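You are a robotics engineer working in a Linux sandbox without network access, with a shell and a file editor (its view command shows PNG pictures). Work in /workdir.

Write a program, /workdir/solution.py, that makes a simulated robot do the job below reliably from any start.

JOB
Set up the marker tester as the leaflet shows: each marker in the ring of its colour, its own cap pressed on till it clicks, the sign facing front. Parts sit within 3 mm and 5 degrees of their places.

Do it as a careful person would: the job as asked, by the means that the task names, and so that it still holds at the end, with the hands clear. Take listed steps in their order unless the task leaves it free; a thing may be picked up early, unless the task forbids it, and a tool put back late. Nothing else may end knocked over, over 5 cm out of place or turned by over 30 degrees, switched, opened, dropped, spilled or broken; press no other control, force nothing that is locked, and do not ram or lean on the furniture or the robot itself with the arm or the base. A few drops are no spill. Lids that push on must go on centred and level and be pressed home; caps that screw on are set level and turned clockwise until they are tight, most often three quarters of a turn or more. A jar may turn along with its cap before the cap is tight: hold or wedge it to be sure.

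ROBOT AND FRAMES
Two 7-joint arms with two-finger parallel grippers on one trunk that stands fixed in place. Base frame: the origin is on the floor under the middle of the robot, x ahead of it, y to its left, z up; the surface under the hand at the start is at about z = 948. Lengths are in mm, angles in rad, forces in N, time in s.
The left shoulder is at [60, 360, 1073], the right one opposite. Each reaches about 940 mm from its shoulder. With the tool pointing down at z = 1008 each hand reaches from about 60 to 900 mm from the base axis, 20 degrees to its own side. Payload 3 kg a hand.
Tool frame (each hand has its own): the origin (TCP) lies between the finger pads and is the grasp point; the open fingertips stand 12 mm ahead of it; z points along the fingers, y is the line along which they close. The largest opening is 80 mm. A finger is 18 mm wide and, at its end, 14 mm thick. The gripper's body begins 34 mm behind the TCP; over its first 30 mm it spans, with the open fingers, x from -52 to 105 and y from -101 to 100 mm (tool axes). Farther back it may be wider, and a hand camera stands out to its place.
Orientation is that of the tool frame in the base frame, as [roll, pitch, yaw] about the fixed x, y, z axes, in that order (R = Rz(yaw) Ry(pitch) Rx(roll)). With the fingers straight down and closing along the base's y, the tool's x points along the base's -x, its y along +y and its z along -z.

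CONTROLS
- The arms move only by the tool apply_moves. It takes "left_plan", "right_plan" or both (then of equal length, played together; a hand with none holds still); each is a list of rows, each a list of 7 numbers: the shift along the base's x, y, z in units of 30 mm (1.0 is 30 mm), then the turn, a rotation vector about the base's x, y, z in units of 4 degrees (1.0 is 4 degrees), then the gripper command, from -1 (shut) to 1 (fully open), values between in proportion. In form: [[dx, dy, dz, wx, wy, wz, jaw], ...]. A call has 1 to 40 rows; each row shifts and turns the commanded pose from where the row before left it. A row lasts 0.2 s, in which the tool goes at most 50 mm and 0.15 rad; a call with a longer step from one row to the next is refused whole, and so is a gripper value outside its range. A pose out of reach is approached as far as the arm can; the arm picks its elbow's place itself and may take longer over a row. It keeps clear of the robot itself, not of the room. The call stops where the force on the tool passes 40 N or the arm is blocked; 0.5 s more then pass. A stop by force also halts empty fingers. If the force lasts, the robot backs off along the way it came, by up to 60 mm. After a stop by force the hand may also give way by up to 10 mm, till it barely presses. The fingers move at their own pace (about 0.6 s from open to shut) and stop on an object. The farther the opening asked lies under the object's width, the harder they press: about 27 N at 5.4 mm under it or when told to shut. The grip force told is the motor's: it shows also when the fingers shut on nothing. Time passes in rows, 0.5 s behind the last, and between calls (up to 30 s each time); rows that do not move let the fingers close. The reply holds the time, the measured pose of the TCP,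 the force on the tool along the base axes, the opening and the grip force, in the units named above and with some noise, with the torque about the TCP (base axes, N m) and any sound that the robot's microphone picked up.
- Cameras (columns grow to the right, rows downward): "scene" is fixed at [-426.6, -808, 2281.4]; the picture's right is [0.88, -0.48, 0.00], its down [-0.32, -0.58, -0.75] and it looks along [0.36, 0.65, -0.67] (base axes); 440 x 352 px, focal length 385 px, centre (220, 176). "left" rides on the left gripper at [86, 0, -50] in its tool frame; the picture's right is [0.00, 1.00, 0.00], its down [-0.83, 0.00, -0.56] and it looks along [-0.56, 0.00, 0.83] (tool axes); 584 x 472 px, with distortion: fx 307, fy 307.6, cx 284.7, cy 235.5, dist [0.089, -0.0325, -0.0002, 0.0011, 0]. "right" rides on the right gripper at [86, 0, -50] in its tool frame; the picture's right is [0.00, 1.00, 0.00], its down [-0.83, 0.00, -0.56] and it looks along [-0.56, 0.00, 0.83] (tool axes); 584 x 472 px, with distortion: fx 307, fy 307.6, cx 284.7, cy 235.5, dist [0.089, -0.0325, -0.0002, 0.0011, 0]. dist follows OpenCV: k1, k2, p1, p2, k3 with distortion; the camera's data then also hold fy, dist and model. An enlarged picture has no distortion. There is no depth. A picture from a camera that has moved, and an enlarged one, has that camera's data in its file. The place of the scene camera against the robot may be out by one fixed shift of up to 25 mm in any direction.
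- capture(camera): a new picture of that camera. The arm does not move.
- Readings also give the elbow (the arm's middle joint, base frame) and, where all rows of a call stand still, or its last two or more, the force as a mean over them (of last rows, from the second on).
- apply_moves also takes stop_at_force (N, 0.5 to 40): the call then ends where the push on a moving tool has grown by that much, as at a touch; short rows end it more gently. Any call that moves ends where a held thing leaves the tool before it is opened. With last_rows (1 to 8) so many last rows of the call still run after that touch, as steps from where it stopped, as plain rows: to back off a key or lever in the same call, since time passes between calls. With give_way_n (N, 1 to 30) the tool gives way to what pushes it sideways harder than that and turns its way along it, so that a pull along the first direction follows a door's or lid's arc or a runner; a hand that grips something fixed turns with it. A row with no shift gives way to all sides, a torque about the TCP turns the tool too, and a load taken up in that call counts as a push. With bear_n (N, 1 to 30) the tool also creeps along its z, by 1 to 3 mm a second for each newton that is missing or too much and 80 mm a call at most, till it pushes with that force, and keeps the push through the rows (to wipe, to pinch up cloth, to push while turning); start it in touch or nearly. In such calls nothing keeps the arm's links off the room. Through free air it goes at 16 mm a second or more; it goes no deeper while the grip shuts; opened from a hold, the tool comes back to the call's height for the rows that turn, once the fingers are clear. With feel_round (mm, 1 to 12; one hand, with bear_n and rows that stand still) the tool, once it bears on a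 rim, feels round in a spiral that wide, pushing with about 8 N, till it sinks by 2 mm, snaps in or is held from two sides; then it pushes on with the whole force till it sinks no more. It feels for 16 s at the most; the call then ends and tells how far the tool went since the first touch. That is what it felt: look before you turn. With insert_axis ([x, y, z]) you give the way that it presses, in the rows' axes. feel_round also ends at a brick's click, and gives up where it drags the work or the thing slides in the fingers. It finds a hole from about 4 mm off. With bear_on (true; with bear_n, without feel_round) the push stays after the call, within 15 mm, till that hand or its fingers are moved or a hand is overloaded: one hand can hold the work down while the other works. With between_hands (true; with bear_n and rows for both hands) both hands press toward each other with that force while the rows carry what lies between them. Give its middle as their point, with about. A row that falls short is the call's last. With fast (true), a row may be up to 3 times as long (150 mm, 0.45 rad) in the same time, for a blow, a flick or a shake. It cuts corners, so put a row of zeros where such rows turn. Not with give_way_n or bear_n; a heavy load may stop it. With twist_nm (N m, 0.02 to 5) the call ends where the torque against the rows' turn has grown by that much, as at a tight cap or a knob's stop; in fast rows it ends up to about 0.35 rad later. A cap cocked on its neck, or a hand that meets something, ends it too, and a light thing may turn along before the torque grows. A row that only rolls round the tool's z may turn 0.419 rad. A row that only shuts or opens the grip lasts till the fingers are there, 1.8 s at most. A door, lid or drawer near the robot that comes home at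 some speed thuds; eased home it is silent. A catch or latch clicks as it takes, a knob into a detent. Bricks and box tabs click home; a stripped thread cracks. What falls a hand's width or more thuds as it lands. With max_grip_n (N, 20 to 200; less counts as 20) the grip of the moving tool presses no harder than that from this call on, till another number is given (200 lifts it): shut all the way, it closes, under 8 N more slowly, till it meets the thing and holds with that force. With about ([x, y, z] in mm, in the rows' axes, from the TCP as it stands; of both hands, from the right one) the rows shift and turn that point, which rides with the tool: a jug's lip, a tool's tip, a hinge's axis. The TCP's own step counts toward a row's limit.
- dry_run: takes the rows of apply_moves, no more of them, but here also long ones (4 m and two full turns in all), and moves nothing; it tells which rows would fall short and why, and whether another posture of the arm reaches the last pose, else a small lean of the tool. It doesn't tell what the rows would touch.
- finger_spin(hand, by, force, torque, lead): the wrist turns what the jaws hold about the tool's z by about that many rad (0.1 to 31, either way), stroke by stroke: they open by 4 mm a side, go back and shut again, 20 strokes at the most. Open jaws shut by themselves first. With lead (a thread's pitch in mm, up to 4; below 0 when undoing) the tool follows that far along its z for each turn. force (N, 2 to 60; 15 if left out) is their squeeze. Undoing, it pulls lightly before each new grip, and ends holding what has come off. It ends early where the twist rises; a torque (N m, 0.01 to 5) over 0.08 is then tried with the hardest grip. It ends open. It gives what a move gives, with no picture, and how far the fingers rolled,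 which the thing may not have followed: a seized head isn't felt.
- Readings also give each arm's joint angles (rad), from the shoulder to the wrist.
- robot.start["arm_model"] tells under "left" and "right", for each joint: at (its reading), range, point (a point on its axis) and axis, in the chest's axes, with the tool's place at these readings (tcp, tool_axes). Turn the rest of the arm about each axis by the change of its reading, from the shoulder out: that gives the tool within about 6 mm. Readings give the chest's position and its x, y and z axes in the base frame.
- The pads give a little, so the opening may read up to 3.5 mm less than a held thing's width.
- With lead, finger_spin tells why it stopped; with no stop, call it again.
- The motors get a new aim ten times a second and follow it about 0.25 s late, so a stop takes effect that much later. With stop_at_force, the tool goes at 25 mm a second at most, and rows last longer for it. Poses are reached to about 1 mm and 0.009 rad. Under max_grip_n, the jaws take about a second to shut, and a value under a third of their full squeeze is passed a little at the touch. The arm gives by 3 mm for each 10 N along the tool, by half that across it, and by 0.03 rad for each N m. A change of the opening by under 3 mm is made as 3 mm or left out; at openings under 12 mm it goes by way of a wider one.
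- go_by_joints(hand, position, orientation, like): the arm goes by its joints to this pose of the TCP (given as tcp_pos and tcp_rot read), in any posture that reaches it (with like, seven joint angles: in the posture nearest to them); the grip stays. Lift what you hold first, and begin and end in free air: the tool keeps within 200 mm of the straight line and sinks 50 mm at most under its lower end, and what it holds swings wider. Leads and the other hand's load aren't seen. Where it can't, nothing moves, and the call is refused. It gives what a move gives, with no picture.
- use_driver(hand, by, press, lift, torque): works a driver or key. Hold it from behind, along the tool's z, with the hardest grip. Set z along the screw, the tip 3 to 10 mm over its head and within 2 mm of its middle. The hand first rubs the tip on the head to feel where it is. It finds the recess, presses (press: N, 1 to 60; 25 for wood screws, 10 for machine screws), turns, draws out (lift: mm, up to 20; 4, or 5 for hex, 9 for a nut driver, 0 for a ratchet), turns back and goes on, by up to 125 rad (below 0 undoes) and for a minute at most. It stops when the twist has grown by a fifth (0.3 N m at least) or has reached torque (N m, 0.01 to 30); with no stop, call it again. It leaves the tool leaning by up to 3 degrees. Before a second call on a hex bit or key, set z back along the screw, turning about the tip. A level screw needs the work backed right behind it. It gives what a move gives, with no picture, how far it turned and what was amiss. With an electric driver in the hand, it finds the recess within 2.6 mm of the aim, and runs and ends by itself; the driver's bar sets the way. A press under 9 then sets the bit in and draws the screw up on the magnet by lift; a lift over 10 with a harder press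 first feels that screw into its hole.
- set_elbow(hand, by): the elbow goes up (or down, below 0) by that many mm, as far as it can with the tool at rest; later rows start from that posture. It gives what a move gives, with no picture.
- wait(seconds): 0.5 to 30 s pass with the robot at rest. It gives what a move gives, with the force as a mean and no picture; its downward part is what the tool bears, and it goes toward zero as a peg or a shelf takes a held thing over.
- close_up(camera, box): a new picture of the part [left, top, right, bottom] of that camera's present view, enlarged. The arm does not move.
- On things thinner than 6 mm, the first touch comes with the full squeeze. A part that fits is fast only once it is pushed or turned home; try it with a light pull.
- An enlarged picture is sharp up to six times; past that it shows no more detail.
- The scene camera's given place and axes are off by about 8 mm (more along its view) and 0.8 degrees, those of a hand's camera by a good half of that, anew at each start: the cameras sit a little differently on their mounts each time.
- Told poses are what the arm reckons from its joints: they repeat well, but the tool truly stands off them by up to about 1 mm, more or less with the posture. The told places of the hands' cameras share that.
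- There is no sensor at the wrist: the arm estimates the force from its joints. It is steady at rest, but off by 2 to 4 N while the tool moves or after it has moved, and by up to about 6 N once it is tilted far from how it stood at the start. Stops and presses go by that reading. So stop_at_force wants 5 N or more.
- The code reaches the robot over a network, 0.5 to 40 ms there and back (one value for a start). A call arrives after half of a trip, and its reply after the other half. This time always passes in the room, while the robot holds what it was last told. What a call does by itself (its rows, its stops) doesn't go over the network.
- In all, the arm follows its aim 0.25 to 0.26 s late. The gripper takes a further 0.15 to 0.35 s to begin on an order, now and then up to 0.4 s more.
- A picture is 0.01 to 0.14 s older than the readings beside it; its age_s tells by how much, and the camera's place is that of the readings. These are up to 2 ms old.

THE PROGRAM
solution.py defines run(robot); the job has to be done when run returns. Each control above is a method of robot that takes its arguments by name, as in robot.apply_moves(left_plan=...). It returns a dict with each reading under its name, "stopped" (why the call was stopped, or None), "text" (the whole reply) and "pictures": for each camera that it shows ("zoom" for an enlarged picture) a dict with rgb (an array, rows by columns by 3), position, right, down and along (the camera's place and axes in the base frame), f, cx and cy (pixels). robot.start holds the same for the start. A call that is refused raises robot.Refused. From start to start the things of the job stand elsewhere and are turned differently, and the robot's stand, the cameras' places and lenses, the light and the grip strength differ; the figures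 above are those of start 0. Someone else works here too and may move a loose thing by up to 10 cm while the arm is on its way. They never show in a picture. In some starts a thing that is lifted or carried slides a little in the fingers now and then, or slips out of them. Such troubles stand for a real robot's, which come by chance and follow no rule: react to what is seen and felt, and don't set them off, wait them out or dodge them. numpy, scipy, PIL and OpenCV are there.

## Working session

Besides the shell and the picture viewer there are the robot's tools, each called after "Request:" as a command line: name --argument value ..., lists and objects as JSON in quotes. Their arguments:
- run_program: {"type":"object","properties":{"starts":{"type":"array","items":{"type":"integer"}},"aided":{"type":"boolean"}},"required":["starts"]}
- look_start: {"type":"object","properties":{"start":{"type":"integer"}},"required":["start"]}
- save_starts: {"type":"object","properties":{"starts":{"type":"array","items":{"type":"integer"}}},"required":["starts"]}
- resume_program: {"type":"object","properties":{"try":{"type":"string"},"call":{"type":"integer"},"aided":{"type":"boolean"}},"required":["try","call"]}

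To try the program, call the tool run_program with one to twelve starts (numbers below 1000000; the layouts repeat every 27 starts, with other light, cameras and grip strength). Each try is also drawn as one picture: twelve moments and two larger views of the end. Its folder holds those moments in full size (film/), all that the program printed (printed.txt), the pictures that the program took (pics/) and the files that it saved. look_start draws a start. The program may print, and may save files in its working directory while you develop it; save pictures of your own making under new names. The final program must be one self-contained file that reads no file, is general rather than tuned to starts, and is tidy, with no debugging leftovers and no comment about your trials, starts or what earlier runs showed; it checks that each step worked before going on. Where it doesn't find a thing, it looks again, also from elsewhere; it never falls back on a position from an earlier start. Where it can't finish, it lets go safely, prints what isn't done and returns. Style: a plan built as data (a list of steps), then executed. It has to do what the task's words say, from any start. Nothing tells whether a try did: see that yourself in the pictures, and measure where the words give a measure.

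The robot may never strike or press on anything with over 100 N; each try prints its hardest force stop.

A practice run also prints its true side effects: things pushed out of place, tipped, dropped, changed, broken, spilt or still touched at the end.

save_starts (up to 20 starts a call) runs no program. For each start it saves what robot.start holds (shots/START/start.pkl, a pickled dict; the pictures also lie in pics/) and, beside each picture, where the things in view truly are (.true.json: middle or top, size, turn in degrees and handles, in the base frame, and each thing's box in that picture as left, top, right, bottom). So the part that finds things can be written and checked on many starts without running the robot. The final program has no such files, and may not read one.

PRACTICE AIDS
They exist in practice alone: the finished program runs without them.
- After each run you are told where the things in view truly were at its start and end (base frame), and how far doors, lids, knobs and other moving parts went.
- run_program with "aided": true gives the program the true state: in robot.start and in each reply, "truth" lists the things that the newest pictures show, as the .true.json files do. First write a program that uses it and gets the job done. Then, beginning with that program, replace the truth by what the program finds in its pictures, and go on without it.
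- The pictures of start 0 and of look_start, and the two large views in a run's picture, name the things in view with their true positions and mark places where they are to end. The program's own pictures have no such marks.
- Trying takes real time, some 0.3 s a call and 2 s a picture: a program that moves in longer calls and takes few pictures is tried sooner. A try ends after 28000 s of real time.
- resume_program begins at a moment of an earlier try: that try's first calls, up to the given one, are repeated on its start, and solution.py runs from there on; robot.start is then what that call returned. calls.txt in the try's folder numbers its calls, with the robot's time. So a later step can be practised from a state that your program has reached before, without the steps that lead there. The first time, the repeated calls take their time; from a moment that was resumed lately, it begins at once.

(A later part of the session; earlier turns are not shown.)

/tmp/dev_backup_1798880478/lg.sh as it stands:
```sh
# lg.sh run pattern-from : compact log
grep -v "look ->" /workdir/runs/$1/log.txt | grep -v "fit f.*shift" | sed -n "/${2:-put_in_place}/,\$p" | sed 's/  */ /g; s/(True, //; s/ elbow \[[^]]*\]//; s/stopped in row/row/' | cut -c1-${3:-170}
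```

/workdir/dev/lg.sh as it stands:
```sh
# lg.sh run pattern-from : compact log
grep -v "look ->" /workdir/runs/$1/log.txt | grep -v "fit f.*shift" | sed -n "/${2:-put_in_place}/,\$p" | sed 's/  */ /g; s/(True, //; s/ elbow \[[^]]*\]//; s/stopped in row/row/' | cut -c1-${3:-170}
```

Request:
run_program --starts '[56,71,72,73,76,78,81,82,83,86,89,94]' --aided true

```text
start 56: the program ran to its end; ended at 641 s after 462 calls; force stops 0; side effects: none; picture: runs/026_start56/film.png
truly, at the start (base frame, mm): tester marker middle [790.0, 185.0, 1022.0], turned -90.0 degrees; tester marker middle [720.0, 185.0, 1022.0], turned -90.0 degrees; tester marker middle [790.0, 245.0, 1022.0], turned -90.0 degrees; tester marker middle [650.0, 185.0, 1022.0], turned -90.0 degrees; tester marker middle [720.0, 245.0, 1022.0], turned -90.0 degrees; tester marker middle [650.0, 245.0, 1022.0], turned -90.0 degrees; marker sign middle [755.0, -271.0, 1046.0], turned 180.0 degrees; marker cap middle [790.0, -205.0, 982.0], turned -90.0 degrees; marker cap middle [650.0, -145.0, 982.0], turned -90.0 degrees; marker cap middle [720.0, -145.0, 982.0], turned -90.0 degrees; marker cap middle [793.0, -125.0, 969.0], turned 51.0 degrees; marker cap middle [650.0, -205.0, 982.0], turned -90.0 degrees; marker cap middle [720.0, -205.0, 982.0], turned -90.0 degrees; marker kit board middle [725.0, 10.0, 965.0], turned -90.0 degrees; wooden marker stand middle [741.0, 10.0, 986.0], turned -90.0 degrees
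truly, at the end (base frame, mm): tester marker middle [708.0, 63.0, 1030.0], turned -100.0 degrees; tester marker middle [708.0, 10.0, 1030.0], turned -91.0 degrees; tester marker middle [709.0, -42.0, 1030.0], turned -51.0 degrees; tester marker middle [755.0, 62.0, 1050.0], turned -101.0 degrees; tester marker middle [754.0, 10.0, 1050.0], turned -71.0 degrees; tester marker middle [755.0, -42.0, 1050.0], turned -100.0 degrees; marker sign middle [789.0, 10.0, 1081.0], turned -90.0 degrees; marker cap middle [708.0, 63.0, 1082.0], turned -61.0 degrees; marker cap middle [708.0, 10.0, 1082.0], turned -101.0 degrees; marker cap middle [709.0, -42.0, 1082.0], turned -60.0 degrees; marker cap middle [755.0, 62.0, 1102.0], turned 142.0 degrees; marker cap middle [754.0, 10.0, 1102.0], turned -71.0 degrees; marker cap middle [755.0, -42.0, 1102.0], turned 9.0 degrees; kitchen scale middle [705.0, 535.0, 957.0], turned -90.0 degrees
truly, parts that move: kitchen scale tare button slides from 0 (shut) to 2 (open) mm: -0 at the start, -0 to -0 on the way, -0 at the end
The marker tester is set up.

start 71: the program ran to its end; ended at 866 s after 578 calls; force stops 0; side effects: none; picture: runs/026_start71/film.png
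truly, at the start (base frame, mm): tester marker middle [790.0, 235.0, 1022.0], turned -90.0 degrees; tester marker middle [720.0, 235.0, 1022.0], turned -90.0 degrees; tester marker middle [790.0, 295.0, 1022.0], turned -90.0 degrees; tester marker middle [650.0, 235.0, 1022.0], turned -90.0 degrees; tester marker middle [720.0, 295.0, 1022.0], turned -90.0 degrees; tester marker middle [650.0, 295.0, 1022.0], turned -90.0 degrees; marker sign middle [755.0, -222.0, 1046.0], turned 180.0 degrees; marker cap middle [790.0, -155.0, 982.0], turned -90.0 degrees; marker cap middle [650.0, -95.0, 982.0], turned -90.0 degrees; marker cap middle [720.0, -95.0, 982.0], turned -90.0 degrees; marker cap middle [791.0, -70.0, 969.0], turned 46.0 degrees; marker cap middle [667.0, -145.0, 969.0], turned 2.0 degrees; marker cap middle [720.0, -155.0, 982.0], turned -90.0 degrees; marker kit board middle [725.0, 60.0, 965.0], turned -90.0 degrees; wooden marker stand middle [741.0, 60.0, 986.0], turned -90.0 degrees; kitchen scale tare button middle [619.0, 530.0, 967.0], slid to -0.0 (shut 0.0, open 2.0)
truly, at the end (base frame, mm): tester marker middle [708.0, 112.0, 1030.0], turned -120.0 degrees; tester marker middle [708.0, 60.0, 1030.0], turned -100.0 degrees; tester marker middle [707.0, 8.0, 1030.0], turned -61.0 degrees; tester marker middle [754.0, 112.0, 1050.0], turned -131.0 degrees; tester marker middle [754.0, 60.0, 1050.0], turned -80.0 degrees; tester marker middle [754.0, 8.0, 1050.0], turned -70.0 degrees; marker sign middle [791.0, 60.0, 1081.0], turned -90.0 degrees; marker cap middle [708.0, 112.0, 1082.0], turned -63.0 degrees; marker cap middle [708.0, 60.0, 1082.0], turned -102.0 degrees; marker cap middle [707.0, 8.0, 1082.0], turned -61.0 degrees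; marker cap middle [754.0, 112.0, 1102.0], turned -96.0 degrees; marker cap middle [754.0, 60.0, 1102.0], turned 178.0 degrees; marker cap middle [754.0, 8.0, 1102.0], turned -80.0 degrees
truly, parts that move: kitchen scale tare button slides from 0 (shut) to 2 (open) mm: -0 at the start, -0 to -0 on the way, -0 at the end
Trouble: the purple cap is no longer where it was
Trouble: the right hand found no route
Trouble: the right hand found no route
Trouble: the blue cap slipped out of the fingers
The marker tester is set up.

start 72: the program ran to its end; ended at 979 s after 691 calls; force stops 0; side effects: none; picture: runs/026_start72/film.png
truly, at the start (base frame, mm): tester marker middle [790.0, 235.0, 1022.0], turned -90.0 degrees; tester marker middle [720.0, 235.0, 1022.0], turned -90.0 degrees; tester marker middle [790.0, 295.0, 1022.0], turned -90.0 degrees; tester marker middle [650.0, 235.0, 1022.0], turned -90.0 degrees; tester marker middle [720.0, 295.0, 1022.0], turned -90.0 degrees; tester marker middle [650.0, 295.0, 1022.0], turned -90.0 degrees; marker sign middle [755.0, -222.0, 1046.0], turned 180.0 degrees; marker cap middle [790.0, -155.0, 982.0], turned -90.0 degrees; marker cap middle [650.0, -95.0, 982.0], turned -90.0 degrees; marker cap middle [706.0, -85.0, 968.0], turned -47.0 degrees; marker cap middle [790.0, -95.0, 982.0], turned -90.0 degrees; marker cap middle [638.0, -138.0, 968.0], turned 151.0 degrees; marker cap middle [708.0, -140.0, 969.0], turned 119.0 degrees; wooden marker stand middle [741.0, 60.0, 986.0], turned -90.0 degrees; marker kit board middle [725.0, 60.0, 965.0], turned -90.0 degrees; marker tester leaflet middle [988.0, 120.0, 1171.0], turned -90.0 degrees
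truly, at the end (base frame, mm): tester marker middle [708.0, 112.0, 1030.0], turned -130.0 degrees; tester marker middle [708.0, 60.0, 1030.0], turned -99.0 degrees; tester marker middle [708.0, 8.0, 1030.0], turned -56.0 degrees; tester marker middle [754.0, 112.0, 1050.0], turned -130.0 degrees; tester marker middle [754.0, 60.0, 1050.0], turned -79.0 degrees; tester marker middle [754.0, 8.0, 1050.0], turned -70.0 degrees; marker sign middle [692.0, -115.0, 982.0], turned -150.0 degrees; marker cap middle [708.0, 112.0, 1082.0], turned -80.0 degrees; marker cap middle [708.0, 60.0, 1082.0], turned -101.0 degrees; marker cap middle [708.0, 8.0, 1082.0], turned -159.0 degrees; marker cap middle [754.0, 112.0, 1102.0], turned -100.0 degrees; marker cap middle [754.0, 60.0, 1102.0], turned -141.0 degrees; marker cap middle [754.0, 8.0, 1102.0], turned -156.0 degrees
truly, parts that move: kitchen scale tare button slides from 0 (shut) to 2 (open) mm: -0 at the start, -0 to -0 on the way, -0 at the end
Trouble: the green cap slipped out of the fingers
Trouble: the hand met something on its way down to the green cap
Trouble: the sign slipped out of the fingers
Trouble: the sign was not found
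Trouble: the sign was not found
Trouble: the sign was not found
Trouble: the sign was not found
Trouble: the sign was not found
Trouble: the sign was not found
Trouble: the sign was not found
Not done: sign
ABORTED

start 73: the program ran to its end; ended at 709 s after 512 calls; force stops 0; side effects: none; picture: runs/026_start73/film.png
truly, at the start (base frame, mm): tester marker middle [790.0, 335.0, 1022.0], turned -90.0 degrees; tester marker middle [720.0, 335.0, 1022.0], turned -90.0 degrees; tester marker middle [790.0, 395.0, 1022.0], turned -90.0 degrees; tester marker middle [650.0, 335.0, 1022.0], turned -90.0 degrees; tester marker middle [720.0, 395.0, 1022.0], turned -90.0 degrees; tester marker middle [650.0, 395.0, 1022.0], turned -90.0 degrees; marker sign middle [755.0, -121.0, 1046.0], turned 180.0 degrees; marker cap middle [790.0, -55.0, 982.0], turned -90.0 degrees; marker cap middle [650.0, 5.0, 982.0], turned -90.0 degrees; marker cap middle [705.0, -6.0, 969.0], turned 58.0 degrees; marker cap middle [790.0, 5.0, 982.0], turned -90.0 degrees; marker cap middle [641.0, -72.0, 969.0], turned 46.0 degrees; marker cap middle [720.0, -55.0, 982.0], turned -90.0 degrees; marker kit board middle [725.0, 160.0, 965.0], turned -90.0 degrees; wooden marker stand middle [741.0, 160.0, 986.0], turned -90.0 degrees; kitchen scale tare button middle [619.0, 630.0, 967.0], slid to -0.0 (shut 0.0, open 2.0)
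truly, at the end (base frame, mm): tester marker middle [708.0, 212.0, 1030.0], turned -110.0 degrees; tester marker middle [708.0, 160.0, 1030.0], turned -100.0 degrees; tester marker middle [708.0, 108.0, 1030.0], turned -70.0 degrees; tester marker middle [755.0, 212.0, 1050.0], turned -99.0 degrees; tester marker middle [755.0, 160.0, 1050.0], turned -79.0 degrees; tester marker middle [755.0, 108.0, 1050.0], turned -80.0 degrees; marker sign middle [791.0, 161.0, 1081.0], turned -90.0 degrees; marker cap middle [708.0, 212.0, 1082.0], turned -80.0 degrees; marker cap middle [708.0, 160.0, 1082.0], turned -91.0 degrees; marker cap middle [708.0, 108.0, 1082.0], turned -130.0 degrees; marker cap middle [755.0, 212.0, 1102.0], turned -88.0 degrees; marker cap middle [755.0, 160.0, 1102.0], turned 180.0 degrees; marker cap middle [755.0, 108.0, 1102.0], turned -79.0 degrees
truly, parts that move: kitchen scale tare button slides from 0 (shut) to 2 (open) mm: -0 at the start, -0 to -0 on the way, -0 at the end
The marker tester is set up.

start 76: the program ran to its end; ended at 720 s after 514 calls; force stops 0; side effects: none; picture: runs/026_start76/film.png
truly, at the start (base frame, mm): tester marker middle [790.0, 285.0, 1022.0], turned -90.0 degrees; tester marker middle [720.0, 285.0, 1022.0], turned -90.0 degrees; tester marker middle [790.0, 345.0, 1022.0], turned -90.0 degrees; tester marker middle [650.0, 285.0, 1022.0], turned -90.0 degrees; tester marker middle [720.0, 345.0, 1022.0], turned -90.0 degrees; tester marker middle [650.0, 345.0, 1022.0], turned -90.0 degrees; marker sign middle [755.0, -171.0, 1046.0], turned -180.0 degrees; marker cap middle [790.0, -105.0, 982.0], turned -90.0 degrees; marker cap middle [650.0, -45.0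, 982.0], turned -90.0 degrees; marker cap middle [720.0, -45.0, 982.0], turned -90.0 degrees; marker cap middle [790.0, -45.0, 982.0], turned -90.0 degrees; marker cap middle [650.0, -105.0, 982.0], turned -90.0 degrees; marker cap middle [707.0, -91.0, 968.0], turned 121.0 degrees; wooden marker stand middle [741.0, 110.0, 986.0], turned -90.0 degrees; marker kit board middle [725.0, 110.0, 965.0], turned -90.0 degrees; marker tester leaflet middle [988.0, 170.0, 1171.0], turned -90.0 degrees
truly, at the end (base frame, mm): tester marker middle [708.0, 162.0, 1030.0], turned -109.0 degrees; tester marker middle [708.0, 110.0, 1030.0], turned -90.0 degrees; tester marker middle [708.0, 58.0, 1030.0], turned -70.0 degrees; tester marker middle [754.0, 162.0, 1050.0], turned -141.0 degrees; tester marker middle [755.0, 110.0, 1050.0], turned -81.0 degrees; tester marker middle [754.0, 58.0, 1050.0], turned -80.0 degrees; marker sign middle [789.0, 110.0, 1081.0], turned -90.0 degrees; marker cap middle [708.0, 162.0, 1082.0], turned -80.0 degrees; marker cap middle [708.0, 110.0, 1082.0], turned -90.0 degrees; marker cap middle [708.0, 58.0, 1082.0], turned -60.0 degrees; marker cap middle [754.0, 162.0, 1102.0], turned -104.0 degrees; marker cap middle [754.0, 110.0, 1102.0], turned -60.0 degrees; marker cap middle [754.0, 58.0, 1102.0], turned -170.0 degrees
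truly, parts that move: kitchen scale tare button slides from 0 (shut) to 2 (open) mm: -0 at the start, -0 to -0 on the way, -0 at the end
Trouble: the place for the red marker is not where it was
The marker tester is set up.

start 78: the program ran to its end; ended at 599 s after 439 calls; force stops 0; side effects: none; picture: runs/026_start78/film.png
truly, at the start (base frame, mm): tester marker middle [790.0, 185.0, 1022.0], turned -90.0 degrees; tester marker middle [720.0, 185.0, 1022.0], turned -90.0 degrees; tester marker middle [790.0, 245.0, 1022.0], turned -90.0 degrees; tester marker middle [650.0, 185.0, 1022.0], turned -90.0 degrees; tester marker middle [720.0, 245.0, 1022.0], turned -90.0 degrees; tester marker middle [650.0, 245.0, 1022.0], turned -90.0 degrees; marker sign middle [755.0, -271.0, 1046.0], turned 180.0 degrees; marker cap middle [790.0, -205.0, 982.0], turned -90.0 degrees; marker cap middle [650.0, -145.0, 982.0], turned -90.0 degrees; marker cap middle [720.0, -145.0, 982.0], turned -90.0 degrees; marker cap middle [790.0, -145.0, 982.0], turned -90.0 degrees; marker cap middle [650.0, -205.0, 982.0], turned -90.0 degrees; marker cap middle [720.0, -205.0, 982.0], turned -90.0 degrees; marker kit board middle [725.0, 10.0, 965.0], turned -90.0 degrees; wooden marker stand middle [741.0, 10.0, 986.0], turned -90.0 degrees; kitchen scale tare button middle [619.0, 480.0, 967.0], slid to -0.0 (shut 0.0, open 2.0)
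truly, at the end (base frame, mm): tester marker middle [708.0, 63.0, 1030.0], turned -130.0 degrees; tester marker middle [708.0, 10.0, 1030.0], turned -101.0 degrees; tester marker middle [708.0, -42.0, 1030.0], turned -60.0 degrees; tester marker middle [754.0, 62.0, 1050.0], turned -130.0 degrees; tester marker middle [754.0, 10.0, 1050.0], turned -70.0 degrees; tester marker middle [754.0, -42.0, 1050.0], turned -70.0 degrees; marker sign middle [789.0, 10.0, 1081.0], turned -90.0 degrees; marker cap middle [708.0, 63.0, 1082.0], turned -60.0 degrees; marker cap middle [708.0, 10.0, 1082.0], turned -101.0 degrees; marker cap middle [708.0, -42.0, 1082.0], turned -61.0 degrees; marker cap middle [754.0, 62.0, 1102.0], turned -70.0 degrees; marker cap middle [754.0, 10.0, 1102.0], turned -51.0 degrees; marker cap middle [754.0, -42.0, 1102.0], turned 10.0 degrees; kitchen scale middle [705.0, 535.0, 957.0], turned -90.0 degrees
truly, parts that move: kitchen scale tare button slides from 0 (shut) to 2 (open) mm: -0 at the start, -0 to -0 on the way, -0 at the end
The marker tester is set up.

start 81: the program ran to its end; ended at 747 s after 524 calls; force stops 0; side effects: none; picture: runs/026_start81/film.png
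truly, at the start (base frame, mm): tester marker middle [790.0, 235.0, 1022.0], turned -90.0 degrees; tester marker middle [720.0, 235.0, 1022.0], turned -90.0 degrees; tester marker middle [790.0, 295.0, 1022.0], turned -90.0 degrees; tester marker middle [650.0, 235.0, 1022.0], turned -90.0 degrees; tester marker middle [720.0, 295.0, 1022.0], turned -90.0 degrees; tester marker middle [650.0, 295.0, 1022.0], turned -90.0 degrees; marker sign middle [755.0, -222.0, 1046.0], turned 180.0 degrees; marker cap middle [773.0, -155.0, 969.0], turned 0.0 degrees; marker cap middle [638.0, -114.0, 969.0], turned -88.0 degrees; marker cap middle [720.0, -95.0, 982.0], turned -90.0 degrees; marker cap middle [790.0, -95.0, 982.0], turned -90.0 degrees; marker cap middle [650.0, -155.0, 982.0], turned -90.0 degrees; marker cap middle [720.0, -155.0, 982.0], turned -90.0 degrees; marker kit board middle [725.0, 60.0, 965.0], turned -90.0 degrees; wooden marker stand middle [741.0, 60.0, 986.0], turned -90.0 degrees; kitchen scale tare button middle [619.0, 530.0, 967.0], slid to -0.0 (shut 0.0, open 2.0)
truly, at the end (base frame, mm): tester marker middle [708.0, 112.0, 1030.0], turned -100.0 degrees; tester marker middle [709.0, 60.0, 1030.0], turned -100.0 degrees; tester marker middle [708.0, 8.0, 1030.0], turned -50.0 degrees; tester marker middle [755.0, 112.0, 1050.0], turned -130.0 degrees; tester marker middle [754.0, 60.0, 1050.0], turned -70.0 degrees; tester marker middle [754.0, 8.0, 1050.0], turned -70.0 degrees; marker sign middle [791.0, 60.0, 1081.0], turned -90.0 degrees; marker cap middle [708.0, 112.0, 1082.0], turned 177.0 degrees; marker cap middle [709.0, 60.0, 1082.0], turned -150.0 degrees; marker cap middle [708.0, 8.0, 1082.0], turned -61.0 degrees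; marker cap middle [755.0, 112.0, 1102.0], turned -100.0 degrees; marker cap middle [754.0, 60.0, 1102.0], turned -70.0 degrees; marker cap middle [754.0, 8.0, 1102.0], turned -91.0 degrees
truly, parts that move: kitchen scale tare button slides from 0 (shut) to 2 (open) mm: -0 at the start, -0 to -0 on the way, -0 at the end
The marker tester is set up.

start 82: the program ran to its end; ended at 980 s after 662 calls; force stops 0; side effects: none; picture: runs/026_start82/film.png
truly, at the start (base frame, mm): tester marker middle [790.0, 335.0, 1022.0], turned -90.0 degrees; tester marker middle [720.0, 335.0, 1022.0], turned -90.0 degrees; tester marker middle [790.0, 395.0, 1022.0], turned -90.0 degrees; tester marker middle [650.0, 335.0, 1022.0], turned -90.0 degrees; tester marker middle [720.0, 395.0, 1022.0], turned -90.0 degrees; tester marker middle [650.0, 395.0, 1022.0], turned -90.0 degrees; marker sign middle [755.0, -121.0, 1046.0], turned -180.0 degrees; marker cap middle [779.0, -70.0, 968.0], turned 28.0 degrees; marker cap middle [634.0, 13.0, 968.0], turned -37.0 degrees; marker cap middle [720.0, 5.0, 982.0], turned -90.0 degrees; marker cap middle [777.0, -12.0, 969.0], turned -114.0 degrees; marker cap middle [650.0, -55.0, 982.0], turned -90.0 degrees; marker cap middle [701.0, -44.0, 969.0], turned 131.0 degrees; marker kit board middle [725.0, 160.0, 965.0], turned -90.0 degrees; wooden marker stand middle [741.0, 160.0, 986.0], turned -90.0 degrees
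truly, at the end (base frame, mm): tester marker middle [708.0, 212.0, 1030.0], turned -110.0 degrees; tester marker middle [708.0, 160.0, 1030.0], turned -101.0 degrees; tester marker middle [708.0, 108.0, 1030.0], turned -71.0 degrees; tester marker middle [754.0, 212.0, 1050.0], turned -110.0 degrees; tester marker middle [754.0, 160.0, 1050.0], turned -80.0 degrees; tester marker middle [754.0, 108.0, 1050.0], turned -91.0 degrees; marker sign middle [788.0, 160.0, 1081.0], turned -90.0 degrees; marker cap middle [708.0, 212.0, 1082.0], turned -178.0 degrees; marker cap middle [708.0, 160.0, 1082.0], turned 177.0 degrees; marker cap middle [708.0, 108.0, 1082.0], turned -61.0 degrees; marker cap middle [754.0, 212.0, 1102.0], turned -27.0 degrees; marker cap middle [754.0, 160.0, 1102.0], turned -66.0 degrees; marker cap middle [754.0, 108.0, 1102.0], turned -168.0 degrees
truly, parts that move: kitchen scale tare button slides from 0 (shut) to 2 (open) mm: -0 at the start, -0 to -0 on the way, -0 at the end
Trouble: the blue cap slipped out of the fingers
Trouble: the right hand did not get where it was sent
The marker tester is set up.

start 83: the program ran to its end; ended at 730 s after 519 calls; force stops 0; side effects: none; picture: runs/026_start83/film.png
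truly, at the start (base frame, mm): tester marker middle [790.0, 185.0, 1022.0], turned -90.0 degrees; tester marker middle [720.0, 185.0, 1022.0], turned -90.0 degrees; tester marker middle [790.0, 245.0, 1022.0], turned -90.0 degrees; tester marker middle [650.0, 185.0, 1022.0], turned -90.0 degrees; tester marker middle [720.0, 245.0, 1022.0], turned -90.0 degrees; tester marker middle [650.0, 245.0, 1022.0], turned -90.0 degrees; marker sign middle [755.0, -271.0, 1046.0], turned 180.0 degrees; marker cap middle [790.0, -205.0, 982.0], turned -90.0 degrees; marker cap middle [650.0, -145.0, 982.0], turned -90.0 degrees; marker cap middle [720.0, -145.0, 982.0], turned -90.0 degrees; marker cap middle [793.0, -125.0, 969.0], turned 51.0 degrees; marker cap middle [650.0, -205.0, 982.0], turned -90.0 degrees; marker cap middle [720.0, -205.0, 982.0], turned -90.0 degrees; kitchen scale tare button middle [619.0, 480.0, 967.0], slid to -0.0 (shut 0.0, open 2.0); marker kit board middle [725.0, 10.0, 965.0], turned -90.0 degrees; wooden marker stand middle [741.0, 10.0, 986.0], turned -90.0 degrees
truly, at the end (base frame, mm): tester marker middle [708.0, 62.0, 1030.0], turned -129.0 degrees; tester marker middle [708.0, 10.0, 1030.0], turned -100.0 degrees; tester marker middle [707.0, -42.0, 1030.0], turned -59.0 degrees; tester marker middle [754.0, 62.0, 1050.0], turned -110.0 degrees; tester marker middle [754.0, 10.0, 1050.0], turned -70.0 degrees; tester marker middle [754.0, -42.0, 1050.0], turned -90.0 degrees; marker sign middle [788.0, 10.0, 1081.0], turned -90.0 degrees; marker cap middle [708.0, 62.0, 1082.0], turned -61.0 degrees; marker cap middle [708.0, 10.0, 1082.0], turned -101.0 degrees; marker cap middle [707.0, -42.0, 1082.0], turned -61.0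 degrees; marker cap middle [754.0, 62.0, 1102.0], turned 100.0 degrees; marker cap middle [754.0, 10.0, 1102.0], turned -50.0 degrees; marker cap middle [754.0, -42.0, 1102.0], turned 9.0 degrees; kitchen scale middle [705.0, 535.0, 957.0], turned -90.0 degrees
truly, parts that move: kitchen scale tare button slides from 0 (shut) to 2 (open) mm: -0 at the start, -0 to -0 on the way, -0 at the end
Trouble: the blue cap slipped out of the fingers
Trouble: the blue cap is no longer where it was
The marker tester is set up.

start 86: the program ran to its end; ended at 773 s after 527 calls; force stops 0; side effects: none; picture: runs/026_start86/film.png
truly, at the start (base frame, mm): tester marker middle [790.0, 285.0, 1022.0], turned -90.0 degrees; tester marker middle [720.0, 285.0, 1022.0], turned -90.0 degrees; tester marker middle [790.0, 345.0, 1022.0], turned -90.0 degrees; tester marker middle [650.0, 285.0, 1022.0], turned -90.0 degrees; tester marker middle [720.0, 345.0, 1022.0], turned -90.0 degrees; tester marker middle [650.0, 345.0, 1022.0], turned -90.0 degrees; marker sign middle [755.0, -172.0, 1046.0], turned 180.0 degrees; marker cap middle [800.0, -120.0, 969.0], turned -39.0 degrees; marker cap middle [650.0, -45.0, 982.0], turned -90.0 degrees; marker cap middle [720.0, -45.0, 982.0], turned -90.0 degrees; marker cap middle [807.0, -35.0, 969.0], turned -6.0 degrees; marker cap middle [650.0, -105.0, 982.0], turned -90.0 degrees; marker cap middle [720.0, -105.0, 982.0], turned -90.0 degrees; wooden marker stand middle [741.0, 110.0, 986.0], turned -90.0 degrees; marker kit board middle [725.0, 110.0, 965.0], turned -90.0 degrees
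truly, at the end (base frame, mm): tester marker middle [708.0, 162.0, 1030.0], turned -111.0 degrees; tester marker middle [708.0, 110.0, 1030.0], turned -91.0 degrees; tester marker middle [708.0, 59.0, 1030.0], turned -70.0 degrees; tester marker middle [754.0, 162.0, 1050.0], turned -141.0 degrees; tester marker middle [754.0, 110.0, 1050.0], turned -80.0 degrees; tester marker middle [753.0, 58.0, 1050.0], turned -80.0 degrees; marker sign middle [788.0, 111.0, 1081.0], turned -90.0 degrees; marker cap middle [708.0, 162.0, 1082.0], turned 180.0 degrees; marker cap middle [708.0, 110.0, 1082.0], turned -92.0 degrees; marker cap middle [708.0, 59.0, 1082.0], turned -60.0 degrees; marker cap middle [754.0, 162.0, 1102.0], turned 178.0 degrees; marker cap middle [754.0, 110.0, 1102.0], turned -61.0 degrees; marker cap middle [753.0, 58.0, 1102.0], turned -79.0 degrees
truly, parts that move: kitchen scale tare button slides from 0 (shut) to 2 (open) mm: -0 at the start, -0 to -0 on the way, -0 at the end
Trouble: the blue cap is no longer where it was
The marker tester is set up.

start 89: the program ran to its end; ended at 704 s after 509 calls; force stops 0; side effects: none; picture: runs/026_start89/film.png
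truly, at the start (base frame, mm): tester marker middle [790.0, 235.0, 1022.0], turned -90.0 degrees; tester marker middle [720.0, 235.0, 1022.0], turned -90.0 degrees; tester marker middle [790.0, 295.0, 1022.0], turned -90.0 degrees; tester marker middle [650.0, 235.0, 1022.0], turned -90.0 degrees; tester marker middle [720.0, 295.0, 1022.0], turned -90.0 degrees; tester marker middle [650.0, 295.0, 1022.0], turned -90.0 degrees; marker sign middle [755.0, -222.0, 1046.0], turned 180.0 degrees; marker cap middle [807.0, -151.0, 969.0], turned 0.0 degrees; marker cap middle [650.0, -95.0, 982.0], turned -90.0 degrees; marker cap middle [720.0, -95.0, 982.0], turned -90.0 degrees; marker cap middle [790.0, -95.0, 982.0], turned -90.0 degrees; marker cap middle [633.0, -137.0, 969.0], turned -65.0 degrees; marker cap middle [720.0, -155.0, 982.0], turned -90.0 degrees; wooden marker stand middle [741.0, 60.0, 986.0], turned -90.0 degrees; marker kit board middle [725.0, 60.0, 965.0], turned -90.0 degrees; kitchen scale tare button middle [619.0, 530.0, 967.0], slid to -0.0 (shut 0.0, open 2.0)
truly, at the end (base frame, mm): tester marker middle [708.0, 112.0, 1030.0], turned -130.0 degrees; tester marker middle [708.0, 60.0, 1030.0], turned -100.0 degrees; tester marker middle [708.0, 8.0, 1030.0], turned -60.0 degrees; tester marker middle [754.0, 112.0, 1050.0], turned -110.0 degrees; tester marker middle [755.0, 60.0, 1050.0], turned -79.0 degrees; tester marker middle [754.0, 8.0, 1050.0], turned -100.0 degrees; marker sign middle [789.0, 61.0, 1081.0], turned -90.0 degrees; marker cap middle [708.0, 112.0, 1082.0], turned 176.0 degrees; marker cap middle [708.0, 60.0, 1082.0], turned -100.0 degrees; marker cap middle [708.0, 8.0, 1082.0], turned -61.0 degrees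; marker cap middle [754.0, 112.0, 1102.0], turned -20.0 degrees; marker cap middle [755.0, 60.0, 1102.0], turned 176.0 degrees; marker cap middle [754.0, 8.0, 1102.0], turned 10.0 degrees
truly, parts that move: kitchen scale tare button slides from 0 (shut) to 2 (open) mm: -0 at the start, -0 to -0 on the way, -0 at the end
The marker tester is set up.

start 94: the program ran to its end; ended at 758 s after 511 calls; force stops 0; side effects: none; picture: runs/026_start94/film.png
truly, at the start (base frame, mm): tester marker middle [790.0, 335.0, 1022.0], turned -90.0 degrees; tester marker middle [720.0, 335.0, 1022.0], turned -90.0 degrees; tester marker middle [790.0, 395.0, 1022.0], turned -90.0 degrees; tester marker middle [650.0, 335.0, 1022.0], turned -90.0 degrees; tester marker middle [720.0, 395.0, 1022.0], turned -90.0 degrees; tester marker middle [650.0, 395.0, 1022.0], turned -90.0 degrees; marker sign middle [755.0, -122.0, 1046.0], turned 180.0 degrees; marker cap middle [790.0, -55.0, 982.0], turned -90.0 degrees; marker cap middle [650.0, 5.0, 982.0], turned -90.0 degrees; marker cap middle [720.0, 5.0, 982.0], turned -90.0 degrees; marker cap middle [798.0, -10.0, 969.0], turned -60.0 degrees; marker cap middle [636.0, -39.0, 969.0], turned -72.0 degrees; marker cap middle [720.0, -55.0, 982.0], turned -90.0 degrees; marker kit board middle [725.0, 160.0, 965.0], turned -90.0 degrees; wooden marker stand middle [741.0, 160.0, 986.0], turned -90.0 degrees; kitchen scale tare button middle [619.0, 630.0, 967.0], slid to -0.0 (shut 0.0, open 2.0)
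truly, at the end (base frame, mm): tester marker middle [708.0, 212.0, 1030.0], turned -110.0 degrees; tester marker middle [708.0, 160.0, 1030.0], turned -100.0 degrees; tester marker middle [708.0, 108.0, 1030.0], turned -71.0 degrees; tester marker middle [754.0, 212.0, 1050.0], turned -90.0 degrees; tester marker middle [755.0, 160.0, 1050.0], turned -80.0 degrees; tester marker middle [755.0, 108.0, 1050.0], turned -79.0 degrees; marker sign middle [791.0, 159.0, 1081.0], turned -90.0 degrees; marker cap middle [708.0, 212.0, 1082.0], turned -81.0 degrees; marker cap middle [708.0, 160.0, 1082.0], turned -91.0 degrees; marker cap middle [708.0, 108.0, 1082.0], turned -61.0 degrees; marker cap middle [754.0, 212.0, 1102.0], turned 81.0 degrees; marker cap middle [755.0, 160.0, 1102.0], turned 176.0 degrees; marker cap middle [755.0, 108.0, 1102.0], turned -80.0 degrees
truly, parts that move: kitchen scale tare button slides from 0 (shut) to 2 (open) mm: -0 at the start, -0 to -0 on the way, -0 at the end
Trouble: the left hand was stopped on its way: stopped in row 11 (left hand): the held thing left the tool; the commanded pose is now the measured one
The marker tester is set up.
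```

```bash
cd /workdir; sh dev/lg.sh 026_start72 'put_in_place sign' 220 | head -30; ls runs/026_start72/film
```

```text
[ 770 816] put_in_place sign call 537
[ 770 817] choose_transfer -> sign final=True right cost 9.6 open 24 pick [ 689.5 -222.2 1120.9] az -1 tilt 60 place [ 789.8 -4.9 1157. ] az 90 tilt 60
[ 775 820] set_elbow right q [1.325, 0.106, -1.138, 2.114, -1.011, 0.002, 1.119] -> [149.1, -312.2, 1384.1] tcp moved 0.8
[ 782 824] feel -> touched=False off [-0.6 0.1 0.1] F [-0.3, -3.3, 1.5]
[ 783 826] grip -> opening 3.1 at [ 689. -221.9 1121. ] off [-0.5 0.3 0.1] call 546
[ 788 835] set_elbow right q [1.644, -0.236, -1.328, 1.972, -0.709, 0.384, 0.525] -> [144.1, -407.9, 1385.1] tcp moved 0.3
[ 789 839] stopped: row 12 (right hand): the held thing left the tool; the commanded pose is now the measured one call 551
[ 792 839] PRINT Trouble: the sign slipped out of the fingers
[ 794 842] set_elbow right q [2.278, -0.211, -1.883, 1.698, -0.065, 0.628, -0.241] -> [179.1, -378.0, 1377.1] tcp moved 0.9
[ 799 845] set_elbow right q [2.358, 0.632, -2.705, 2.082, 0.25, 1.646, -0.408] -> [-5.0, -245.9, 1372.1] tcp moved 0.6
[ 801 846] set_elbow right q [2.454, 0.609, -2.765, 2.082, 0.209, 1.635, -0.361] -> [-11.9, -262.0, 1375.9] tcp moved 0.1
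[ 802 850] go_by_joints right q [0.164, -0.567, -0.208, 2.087, -0.112, 1.614, -0.019] -> [-37.1, -392.9, 1383.1] tcp moved 0.3
[ 807 850] put_in_place sign call 560
[ 816 858] sight_sign -> sign: none
[ 829 867] track_stand -> True kit [740.68, 60.18, 958.7] yaw 0.01 truth [([741.0, 60.0, 986.0], -90.0)]
[ 829 868] sight_sign -> sign: none
[ 829 868] PRINT Trouble: the sign was not found
[ 829 868] put_in_place sign call 578
[ 840 877] sight_sign -> sign: none
[ 852 886] track_stand -> True kit [741.09, 60.21, 959.04] yaw 0.03 truth [([741.0, 60.0, 986.0], -90.0)]
[ 852 887] sight_sign -> sign: none
[ 852 887] PRINT Trouble: the sign was not found
[ 852 887] put_in_place sign call 596
[ 863 896] sight_sign -> sign: none
[ 875 905] track_stand -> True kit [740.8, 60.29, 958.8] yaw 0.02 truth [([741.0, 60.0, 986.0], -90.0)]
[ 875 906] sight_sign -> sign: none
[ 875 906] PRINT Trouble: the sign was not found
[ 875 906] put_in_place sign call 614
[ 886 915] sight_sign -> sign: none
[ 900 924] track_stand -> True kit [740.76, 60.3, 958.83] yaw -0.00 truth [([741.0, 60.0, 986.0], -90.0)]
00_0s.png
01_39s.png
02_74s.png
03_107s.png
04_151s.png
05_213s.png
06_331s.png
07_462s.png
08_604s.png
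09_725s.png
10_852s.png
11_979s.png
```

View /workdir/runs/026_start72/film.png

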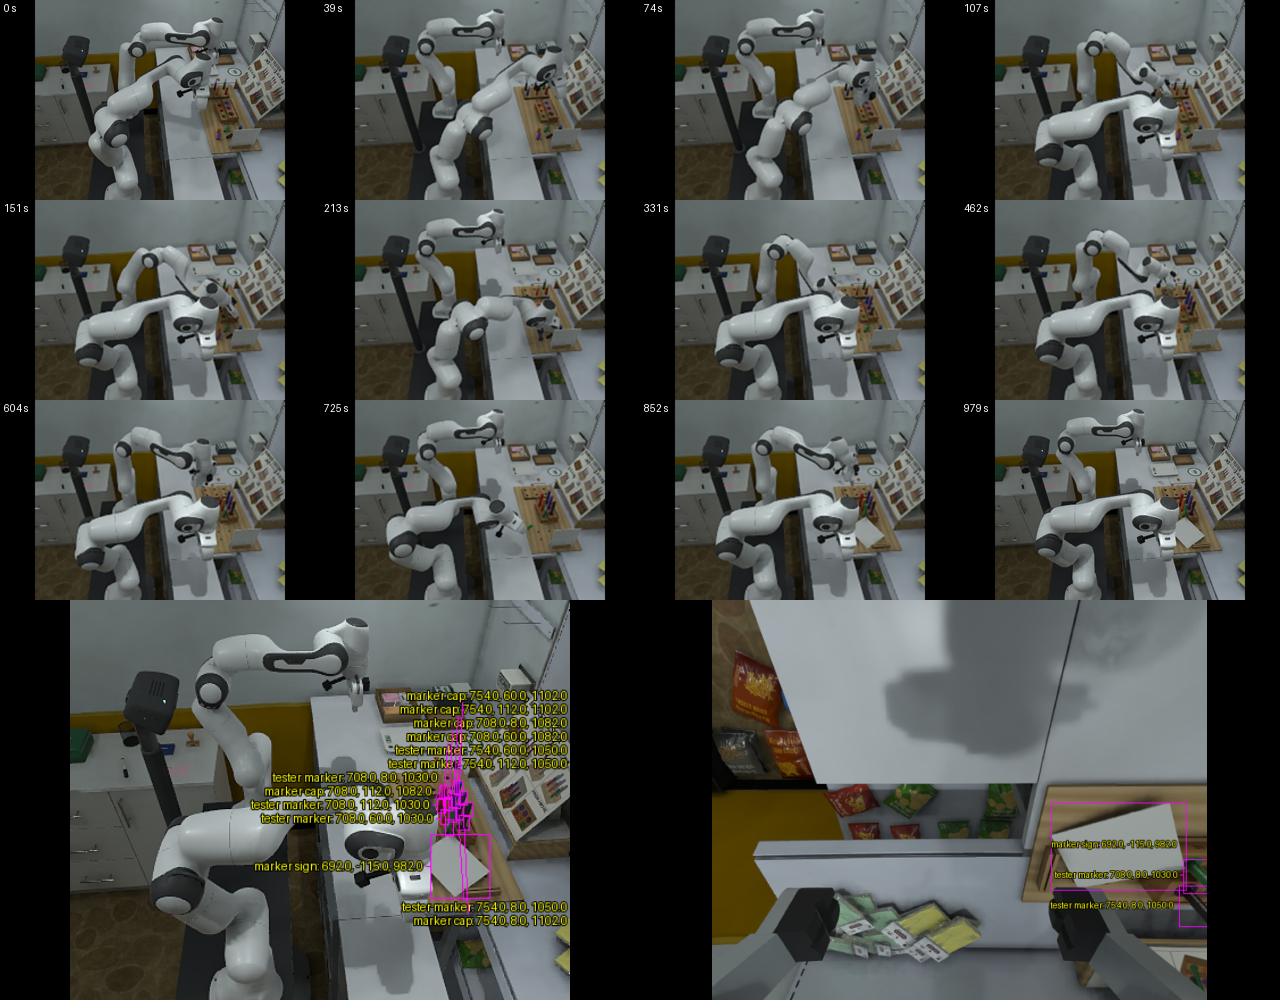

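```bash
cd /workdir; for r in runs/019_* runs/02[026]_*; do awk -v R=$r '/choose_transfer ->/{c=$0} /grip ->/{g=$0; n++} /left the tool/{gsub(/  */," ",c); gsub(/  */," ",g); s=$0; gsub(/  */," ",s); print R, "carry", n; print "   ", substr(c,1,160); print "   ", substr(g,1,50), "|", substr(s,1,45)}' $r/log.txt; done; sed -n 545,553p runs/026_start72/calls.txt
```

```text
runs/020_start29 carry 10
    [ 365 844] choose_transfer -> green marker final=False left cost 26.8 open 26 pick [ 717.9 -38.1 1033.6] az -151 tilt -40 place [604.7 -27.2 978.6] az -111 tilt
    [ 382 871] grip -> opening 16.8 at [ 718.6 -36.6 1 | [ 382 875] stopped: stopped in row 5 (left ha
runs/020_start36 carry 15
    [ 560 1316] choose_transfer -> red cap final=True left cost 11.4 open 32 pick [ 788.3 -154. 997.2] az -50 tilt 40 place [ 706.5 113.2 1097.6] az -40 tilt 40
    [ 578 1349] grip -> opening 18.7 at [ 786.1 -155.6 | [ 580 1363] stopped: stopped in row 13 (left 
runs/020_start40 carry 9
    [ 320 724] choose_transfer -> blue cap final=False left cost 47.0 open 35 pick [785. -19.3 978.5] az -130 tilt -8 place [594.3 243. 978.6] az -180 tilt -10
    [ 336 750] grip -> opening 18.7 at [783.8 -21.5 98 | [ 336 755] stopped: stopped in row 5 (left ha
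runs/022_start29 carry 4
    [ 185 219] choose_transfer -> purple marker final=True left cost 9.7 open 26 pick [579.1 50.6 977.3] az 160 tilt -40 place [ 745.2 9.4 1064.8] az 0 tilt 50
    [ 199 231] grip -> opening 16.8 at [579.8 51.6 977 | [ 199 233] stopped: stopped in row 5 (left ha
runs/022_start56 carry 14
    [ 498 607] choose_transfer -> sign final=True right cost 9.2 open 24 pick [ 690.1 -272.2 1121.8] az -1 tilt 55 place [ 789.8 -55.3 1158.1] az 90 tilt 55
    [ 510 618] grip -> opening 3.1 at [ 690.2 -272.7 1 | [ 510 619] stopped: stopped in row 5 (right h
runs/022_start62 carry 3
    [ 131 158] choose_transfer -> purple marker final=True left cost 8.1 open 30 pick [ 719. 295. 1043.2] az -10 tilt 45 place [ 752. 59.7 1070.8] az -0 tilt 45
    [ 142 167] grip -> opening 17.8 at [ 719.8 294.8 1 | [ 142 171] stopped: stopped in row 5 (left ha
runs/022_start68 carry 2
    [ 101 134] choose_transfer -> black marker final=True left cost 5.1 open 30 pick [ 647.8 295.3 1040. ] az -10 tilt 40 place [ 751.8 7.8 1067.6] az 10 tilt 40
    [ 112 144] grip -> opening 17.6 at [ 647.4 296. 10 | [ 113 150] stopped: stopped in row 11 (left h
runs/026_start71 carry 9
    [ 470 526] choose_transfer -> blue cap final=False right cost 27.7 open 28 pick [786.3 -64.3 977.2] az -44 tilt -10 place [602.5 90.6 977.2] az -14 tilt -10
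    [ 486 539] grip -> opening 18.2 at [785.2 -63.7 97 | [ 494 552] stopped: stopped in row 7 (right h
runs/026_start72 carry 14
    [ 578 627] choose_transfer -> green cap final=False right cost 16.2 open 28 pick [694.2 -95.5 975. ] az 44 tilt 0 place [593.4 95. 975. ] az -16 tilt -0
    [ 590 635] grip -> opening 18.2 at [692.2 -96.7 97 | [ 592 640] stopped: stopped in row 9 (right h
runs/026_start72 carry 17
    [ 770 817] choose_transfer -> sign final=True right cost 9.6 open 24 pick [ 689.5 -222.2 1120.9] az -1 tilt 60 place [ 789.8 -4.9 1157. ] az 90 tilt 60
    [ 783 826] grip -> opening 3.1 at [ 689. -221.9 11 | [ 789 839] stopped: stopped in row 12 (right 
runs/026_start82 carry 8
    [ 344 379] choose_transfer -> blue cap final=True left cost 9.1 open 28 pick [598.3 142.8 979. ] az 165 tilt -45 place [ 745.5 213.9 1116.5] az -15 tilt 45
    [ 370 397] grip -> opening 18.3 at [596.9 142.5 97 | [ 372 400] stopped: stopped in row 1 (left ha
runs/026_start83 carry 6
    [ 298 314] choose_transfer -> blue cap final=False right cost 18.1 open 28 pick [ 782.4 -116.4 977.9] az -36 tilt -10 place [619. 88.5 977.9] az 164 tilt -10
    [ 313 326] grip -> opening 18.2 at [ 785.8 -116.6  | [ 313 328] stopped: stopped in row 5 (right h
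runs/026_start94 carry 7
    [ 322 342] choose_transfer -> blue cap final=False left cost 29.7 open 55 pick [800.1 -11.9 978.8] az 130 tilt -25 place [611.1 239.7 978.8] az 80 tilt -25
    [ 355 367] grip -> opening 47.0 at [799.6 -12.5 97 | [ 365 384] stopped: stopped in row 11 (left h
runs/026_start94 carry 7
    [ 322 342] choose_transfer -> blue cap final=False left cost 29.7 open 55 pick [800.1 -11.9 978.8] az 130 tilt -25 place [611.1 239.7 978.8] az 80 tilt -25
    [ 355 367] grip -> opening 47.0 at [799.6 -12.5 97 | [ 368 384] PRINT Trouble: the left hand was s
545 782.0 s apply_moves
546 783.1 s apply_moves
547 784.7 s apply_moves
548 784.9 s dry_run
549 787.8 s apply_moves
550 788.8 s set_elbow
551 791.7 s apply_moves
552 792.9 s apply_moves
553 794.4 s apply_moves
```

```bash
cd /workdir; for s in 71 76 82 94; do echo == $s; sh dev/lg.sh 026_start$s 'put_in_place' 210 | grep -v set_elbow | grep -B4 -A2 "PRINT Trouble" | cut -c1-200; done | head -110
```

```text
== 71
[ 202 216] grip -> opening 18.2 at [ 668.3 -132.2 976.3] off [-0.1 0.1 0.4] call 166
[ 214 234] feel -> touched=False off [-0.1 0.5 1.4] F [0.9, -0.8, 2.3]
[ 216 237] choose_transfer -> purple cap final=True right cost 9.3 open 28 pick [598.8 93.8 976.6] az 162 tilt -30 place [ 746.4 57.4 1114.3] az 12 tilt 60
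[ 219 240] accept -> (np.False_, 'purple cap at [611.3 89.7 968.4] tilt 89.9 head 162 err [-2.7 -5.3 0.4] (tilt 90 yaw 163.0)')
[ 219 240] PRINT Trouble: the purple cap is no longer where it was
[ 219 240] put_in_place purple cap call 178
[ 219 240] find purple cap
--
[ 320 353] choose_transfer -> blue cap final=False right cost 24.7 open 31 pick [789.2 -65.8 977.2] az 146 tilt 9 place [606.8 89.5 977.2] az 166 tilt 10
[ 342 368] accept -> (np.True_, 'blue cap at [793.2 -68.8 968.2] tilt 90.0 head 135 err [ 0.2 -0.8 0.2] (tilt 90 yaw 135.0)')
[ 346 370] feel -> touched=False off [0.4 0. 0.3] F [0.7, 0.6, 0.0]
[ 347 371] grip -> opening 18.4 at [789.6 -66.2 977.2] off [ 0.3 0.1 -0. ] call 264
[ 348 382] PRINT Trouble: the right hand found no route
[ 348 414] stopped: row 13 (right hand): the force on the tool changed by as much as was asked; the commanded pose now call 266
[ 369 414] feel -> touched=True off [ 0.4 0.1 74.7] F [0.3, 0.7, -0.1]
--
[ 414 454] accept -> (np.True_, 'blue cap at [794. -68.4 968.2] tilt 90.0 head 146 err [ 1. -0.4 -0.8] (tilt 90 yaw 146.0)')
[ 420 458] feel -> touched=False off [ 0.7 -0. 1. ] F [0.3, 1.3, -0.6]
[ 420 459] feel -> touched=False off [ 0.2 0.3 -0.8] F [0.2, 0.9, -0.1]
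[ 421 460] grip -> opening 18.4 at [786.2 -63.8 976.5] off [ 0.2 0.3 -0.7] call 300
[ 423 472] PRINT Trouble: the right hand found no route
[ 423 504] stopped: row 13 (right hand): the force on the tool changed by as much as was asked; the commanded pose now call 302
[ 443 504] feel -> touched=True off [ 0.3 -0.2 75. ] F [0.9, 1.0, 0.8]
--
[ 480 534] accept -> (np.True_, 'blue cap at [793. -70. 968.2] tilt 90.0 head 135 err [ 0. -1. -0.8] (tilt 90 yaw 135.0)')
[ 485 537] feel -> touched=False off [-0.9 0.6 -0. ] F [1.1, 0.6, -0.3]
[ 486 539] grip -> opening 18.2 at [785.2 -63.7 977.2] off [-0.8 0.6 -0. ] call 330
[ 494 552] stopped: row 7 (right hand): the held thing left the tool; the commanded pose is now the measured one call 335
[ 496 552] PRINT Trouble: the blue cap slipped out of the fingers
[ 498 554] put_in_place blue cap call 337
[ 498 554] find blue cap
== 76
[ 383 431] accept -> (np.True_, 'red marker at [ 789.6 284.8 1023.8] tilt 0.1 head 76 err [-0.4 -0.2 1.8] (tilt 0 yaw 0.0)')
[ 390 435] feel -> touched=False off [-0. 0.2 0. ] F [-1.8, -1.1, 2.5]
[ 391 437] grip -> opening 17.3 at [ 787.3 285. 1040.4] off [-0. 0.2 0.1] call 293
[ 400 448] sight_held_rod pad at 78.0
[ 400 449] PRINT Trouble: the place for the red marker is not where it was
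[ 415 466] feel -> touched=False off [ 0.1 -0. -0.1] F [-0.2, 0.5, 2.1]
[ 419 469] put_in_place red marker call 312
== 82
[ 364 393] accept -> (np.True_, 'blue cap at [610.1 139.2 970.3] tilt 90.0 head 164 err [-1.9 -0.8 1.3] (tilt 90 yaw 164.0)')
[ 369 396] feel -> touched=False off [-0.7 -0.8 0.1] F [0.5, 1.5, 1.0]
[ 370 397] grip -> opening 18.3 at [596.9 142.5 978.3] off [-0.5 -0.4 -0.1] call 268
[ 372 400] stopped: row 1 (left hand): the held thing left the tool; the commanded pose is now the measured one call 271
[ 372 400] PRINT Trouble: the blue cap slipped out of the fingers
[ 376 402] put_in_place blue cap call 274
[ 376 402] find blue cap
--
[ 834 919] put_in_place sign call 559
[ 834 919] choose_transfer -> sign final=True right cost 13.9 open 24 pick [ 689.4 -121.4 1122.9] az -5 tilt 80 place [ 789.3 94.8 1158.6] az 90 tilt 80
[ 852 931] feel -> touched=False off [ 0.5 0.3 -0.2] F [-1.5, 0.4, 0.9]
[ 853 933] grip -> opening 3.1 at [ 690. -121.1 1122.6] off [ 0.6 0.3 -0.3] call 571
[ 872 961] PRINT Trouble: the right hand did not get where it was sent
[ 878 970] feel -> touched=False off [0.5 0.3 0.7] F [-2.2, 1.3, 3.8]
[ 891 980] put_in_place sign call 602
== 94
[ 353 365] feel -> touched=False off [ 0.1 -0.2 0.3] F [-0.2, 0.7, 0.1]
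[ 355 367] grip -> opening 47.0 at [799.6 -12.5 979. ] off [ 0.1 -0.2 0.2] call 250
[ 365 384] heard thud call 256
[ 365 384] stopped: row 11 (left hand): the held thing left the tool; the commanded pose is now the measured one call 256
[ 368 384] PRINT Trouble: the left hand was stopped on its way: row 11 (left hand): the held thing left the tool; the commanded pose is now the measured one
[ 374 388] put_in_place blue cap call 260
[ 374 388] find blue cap
```

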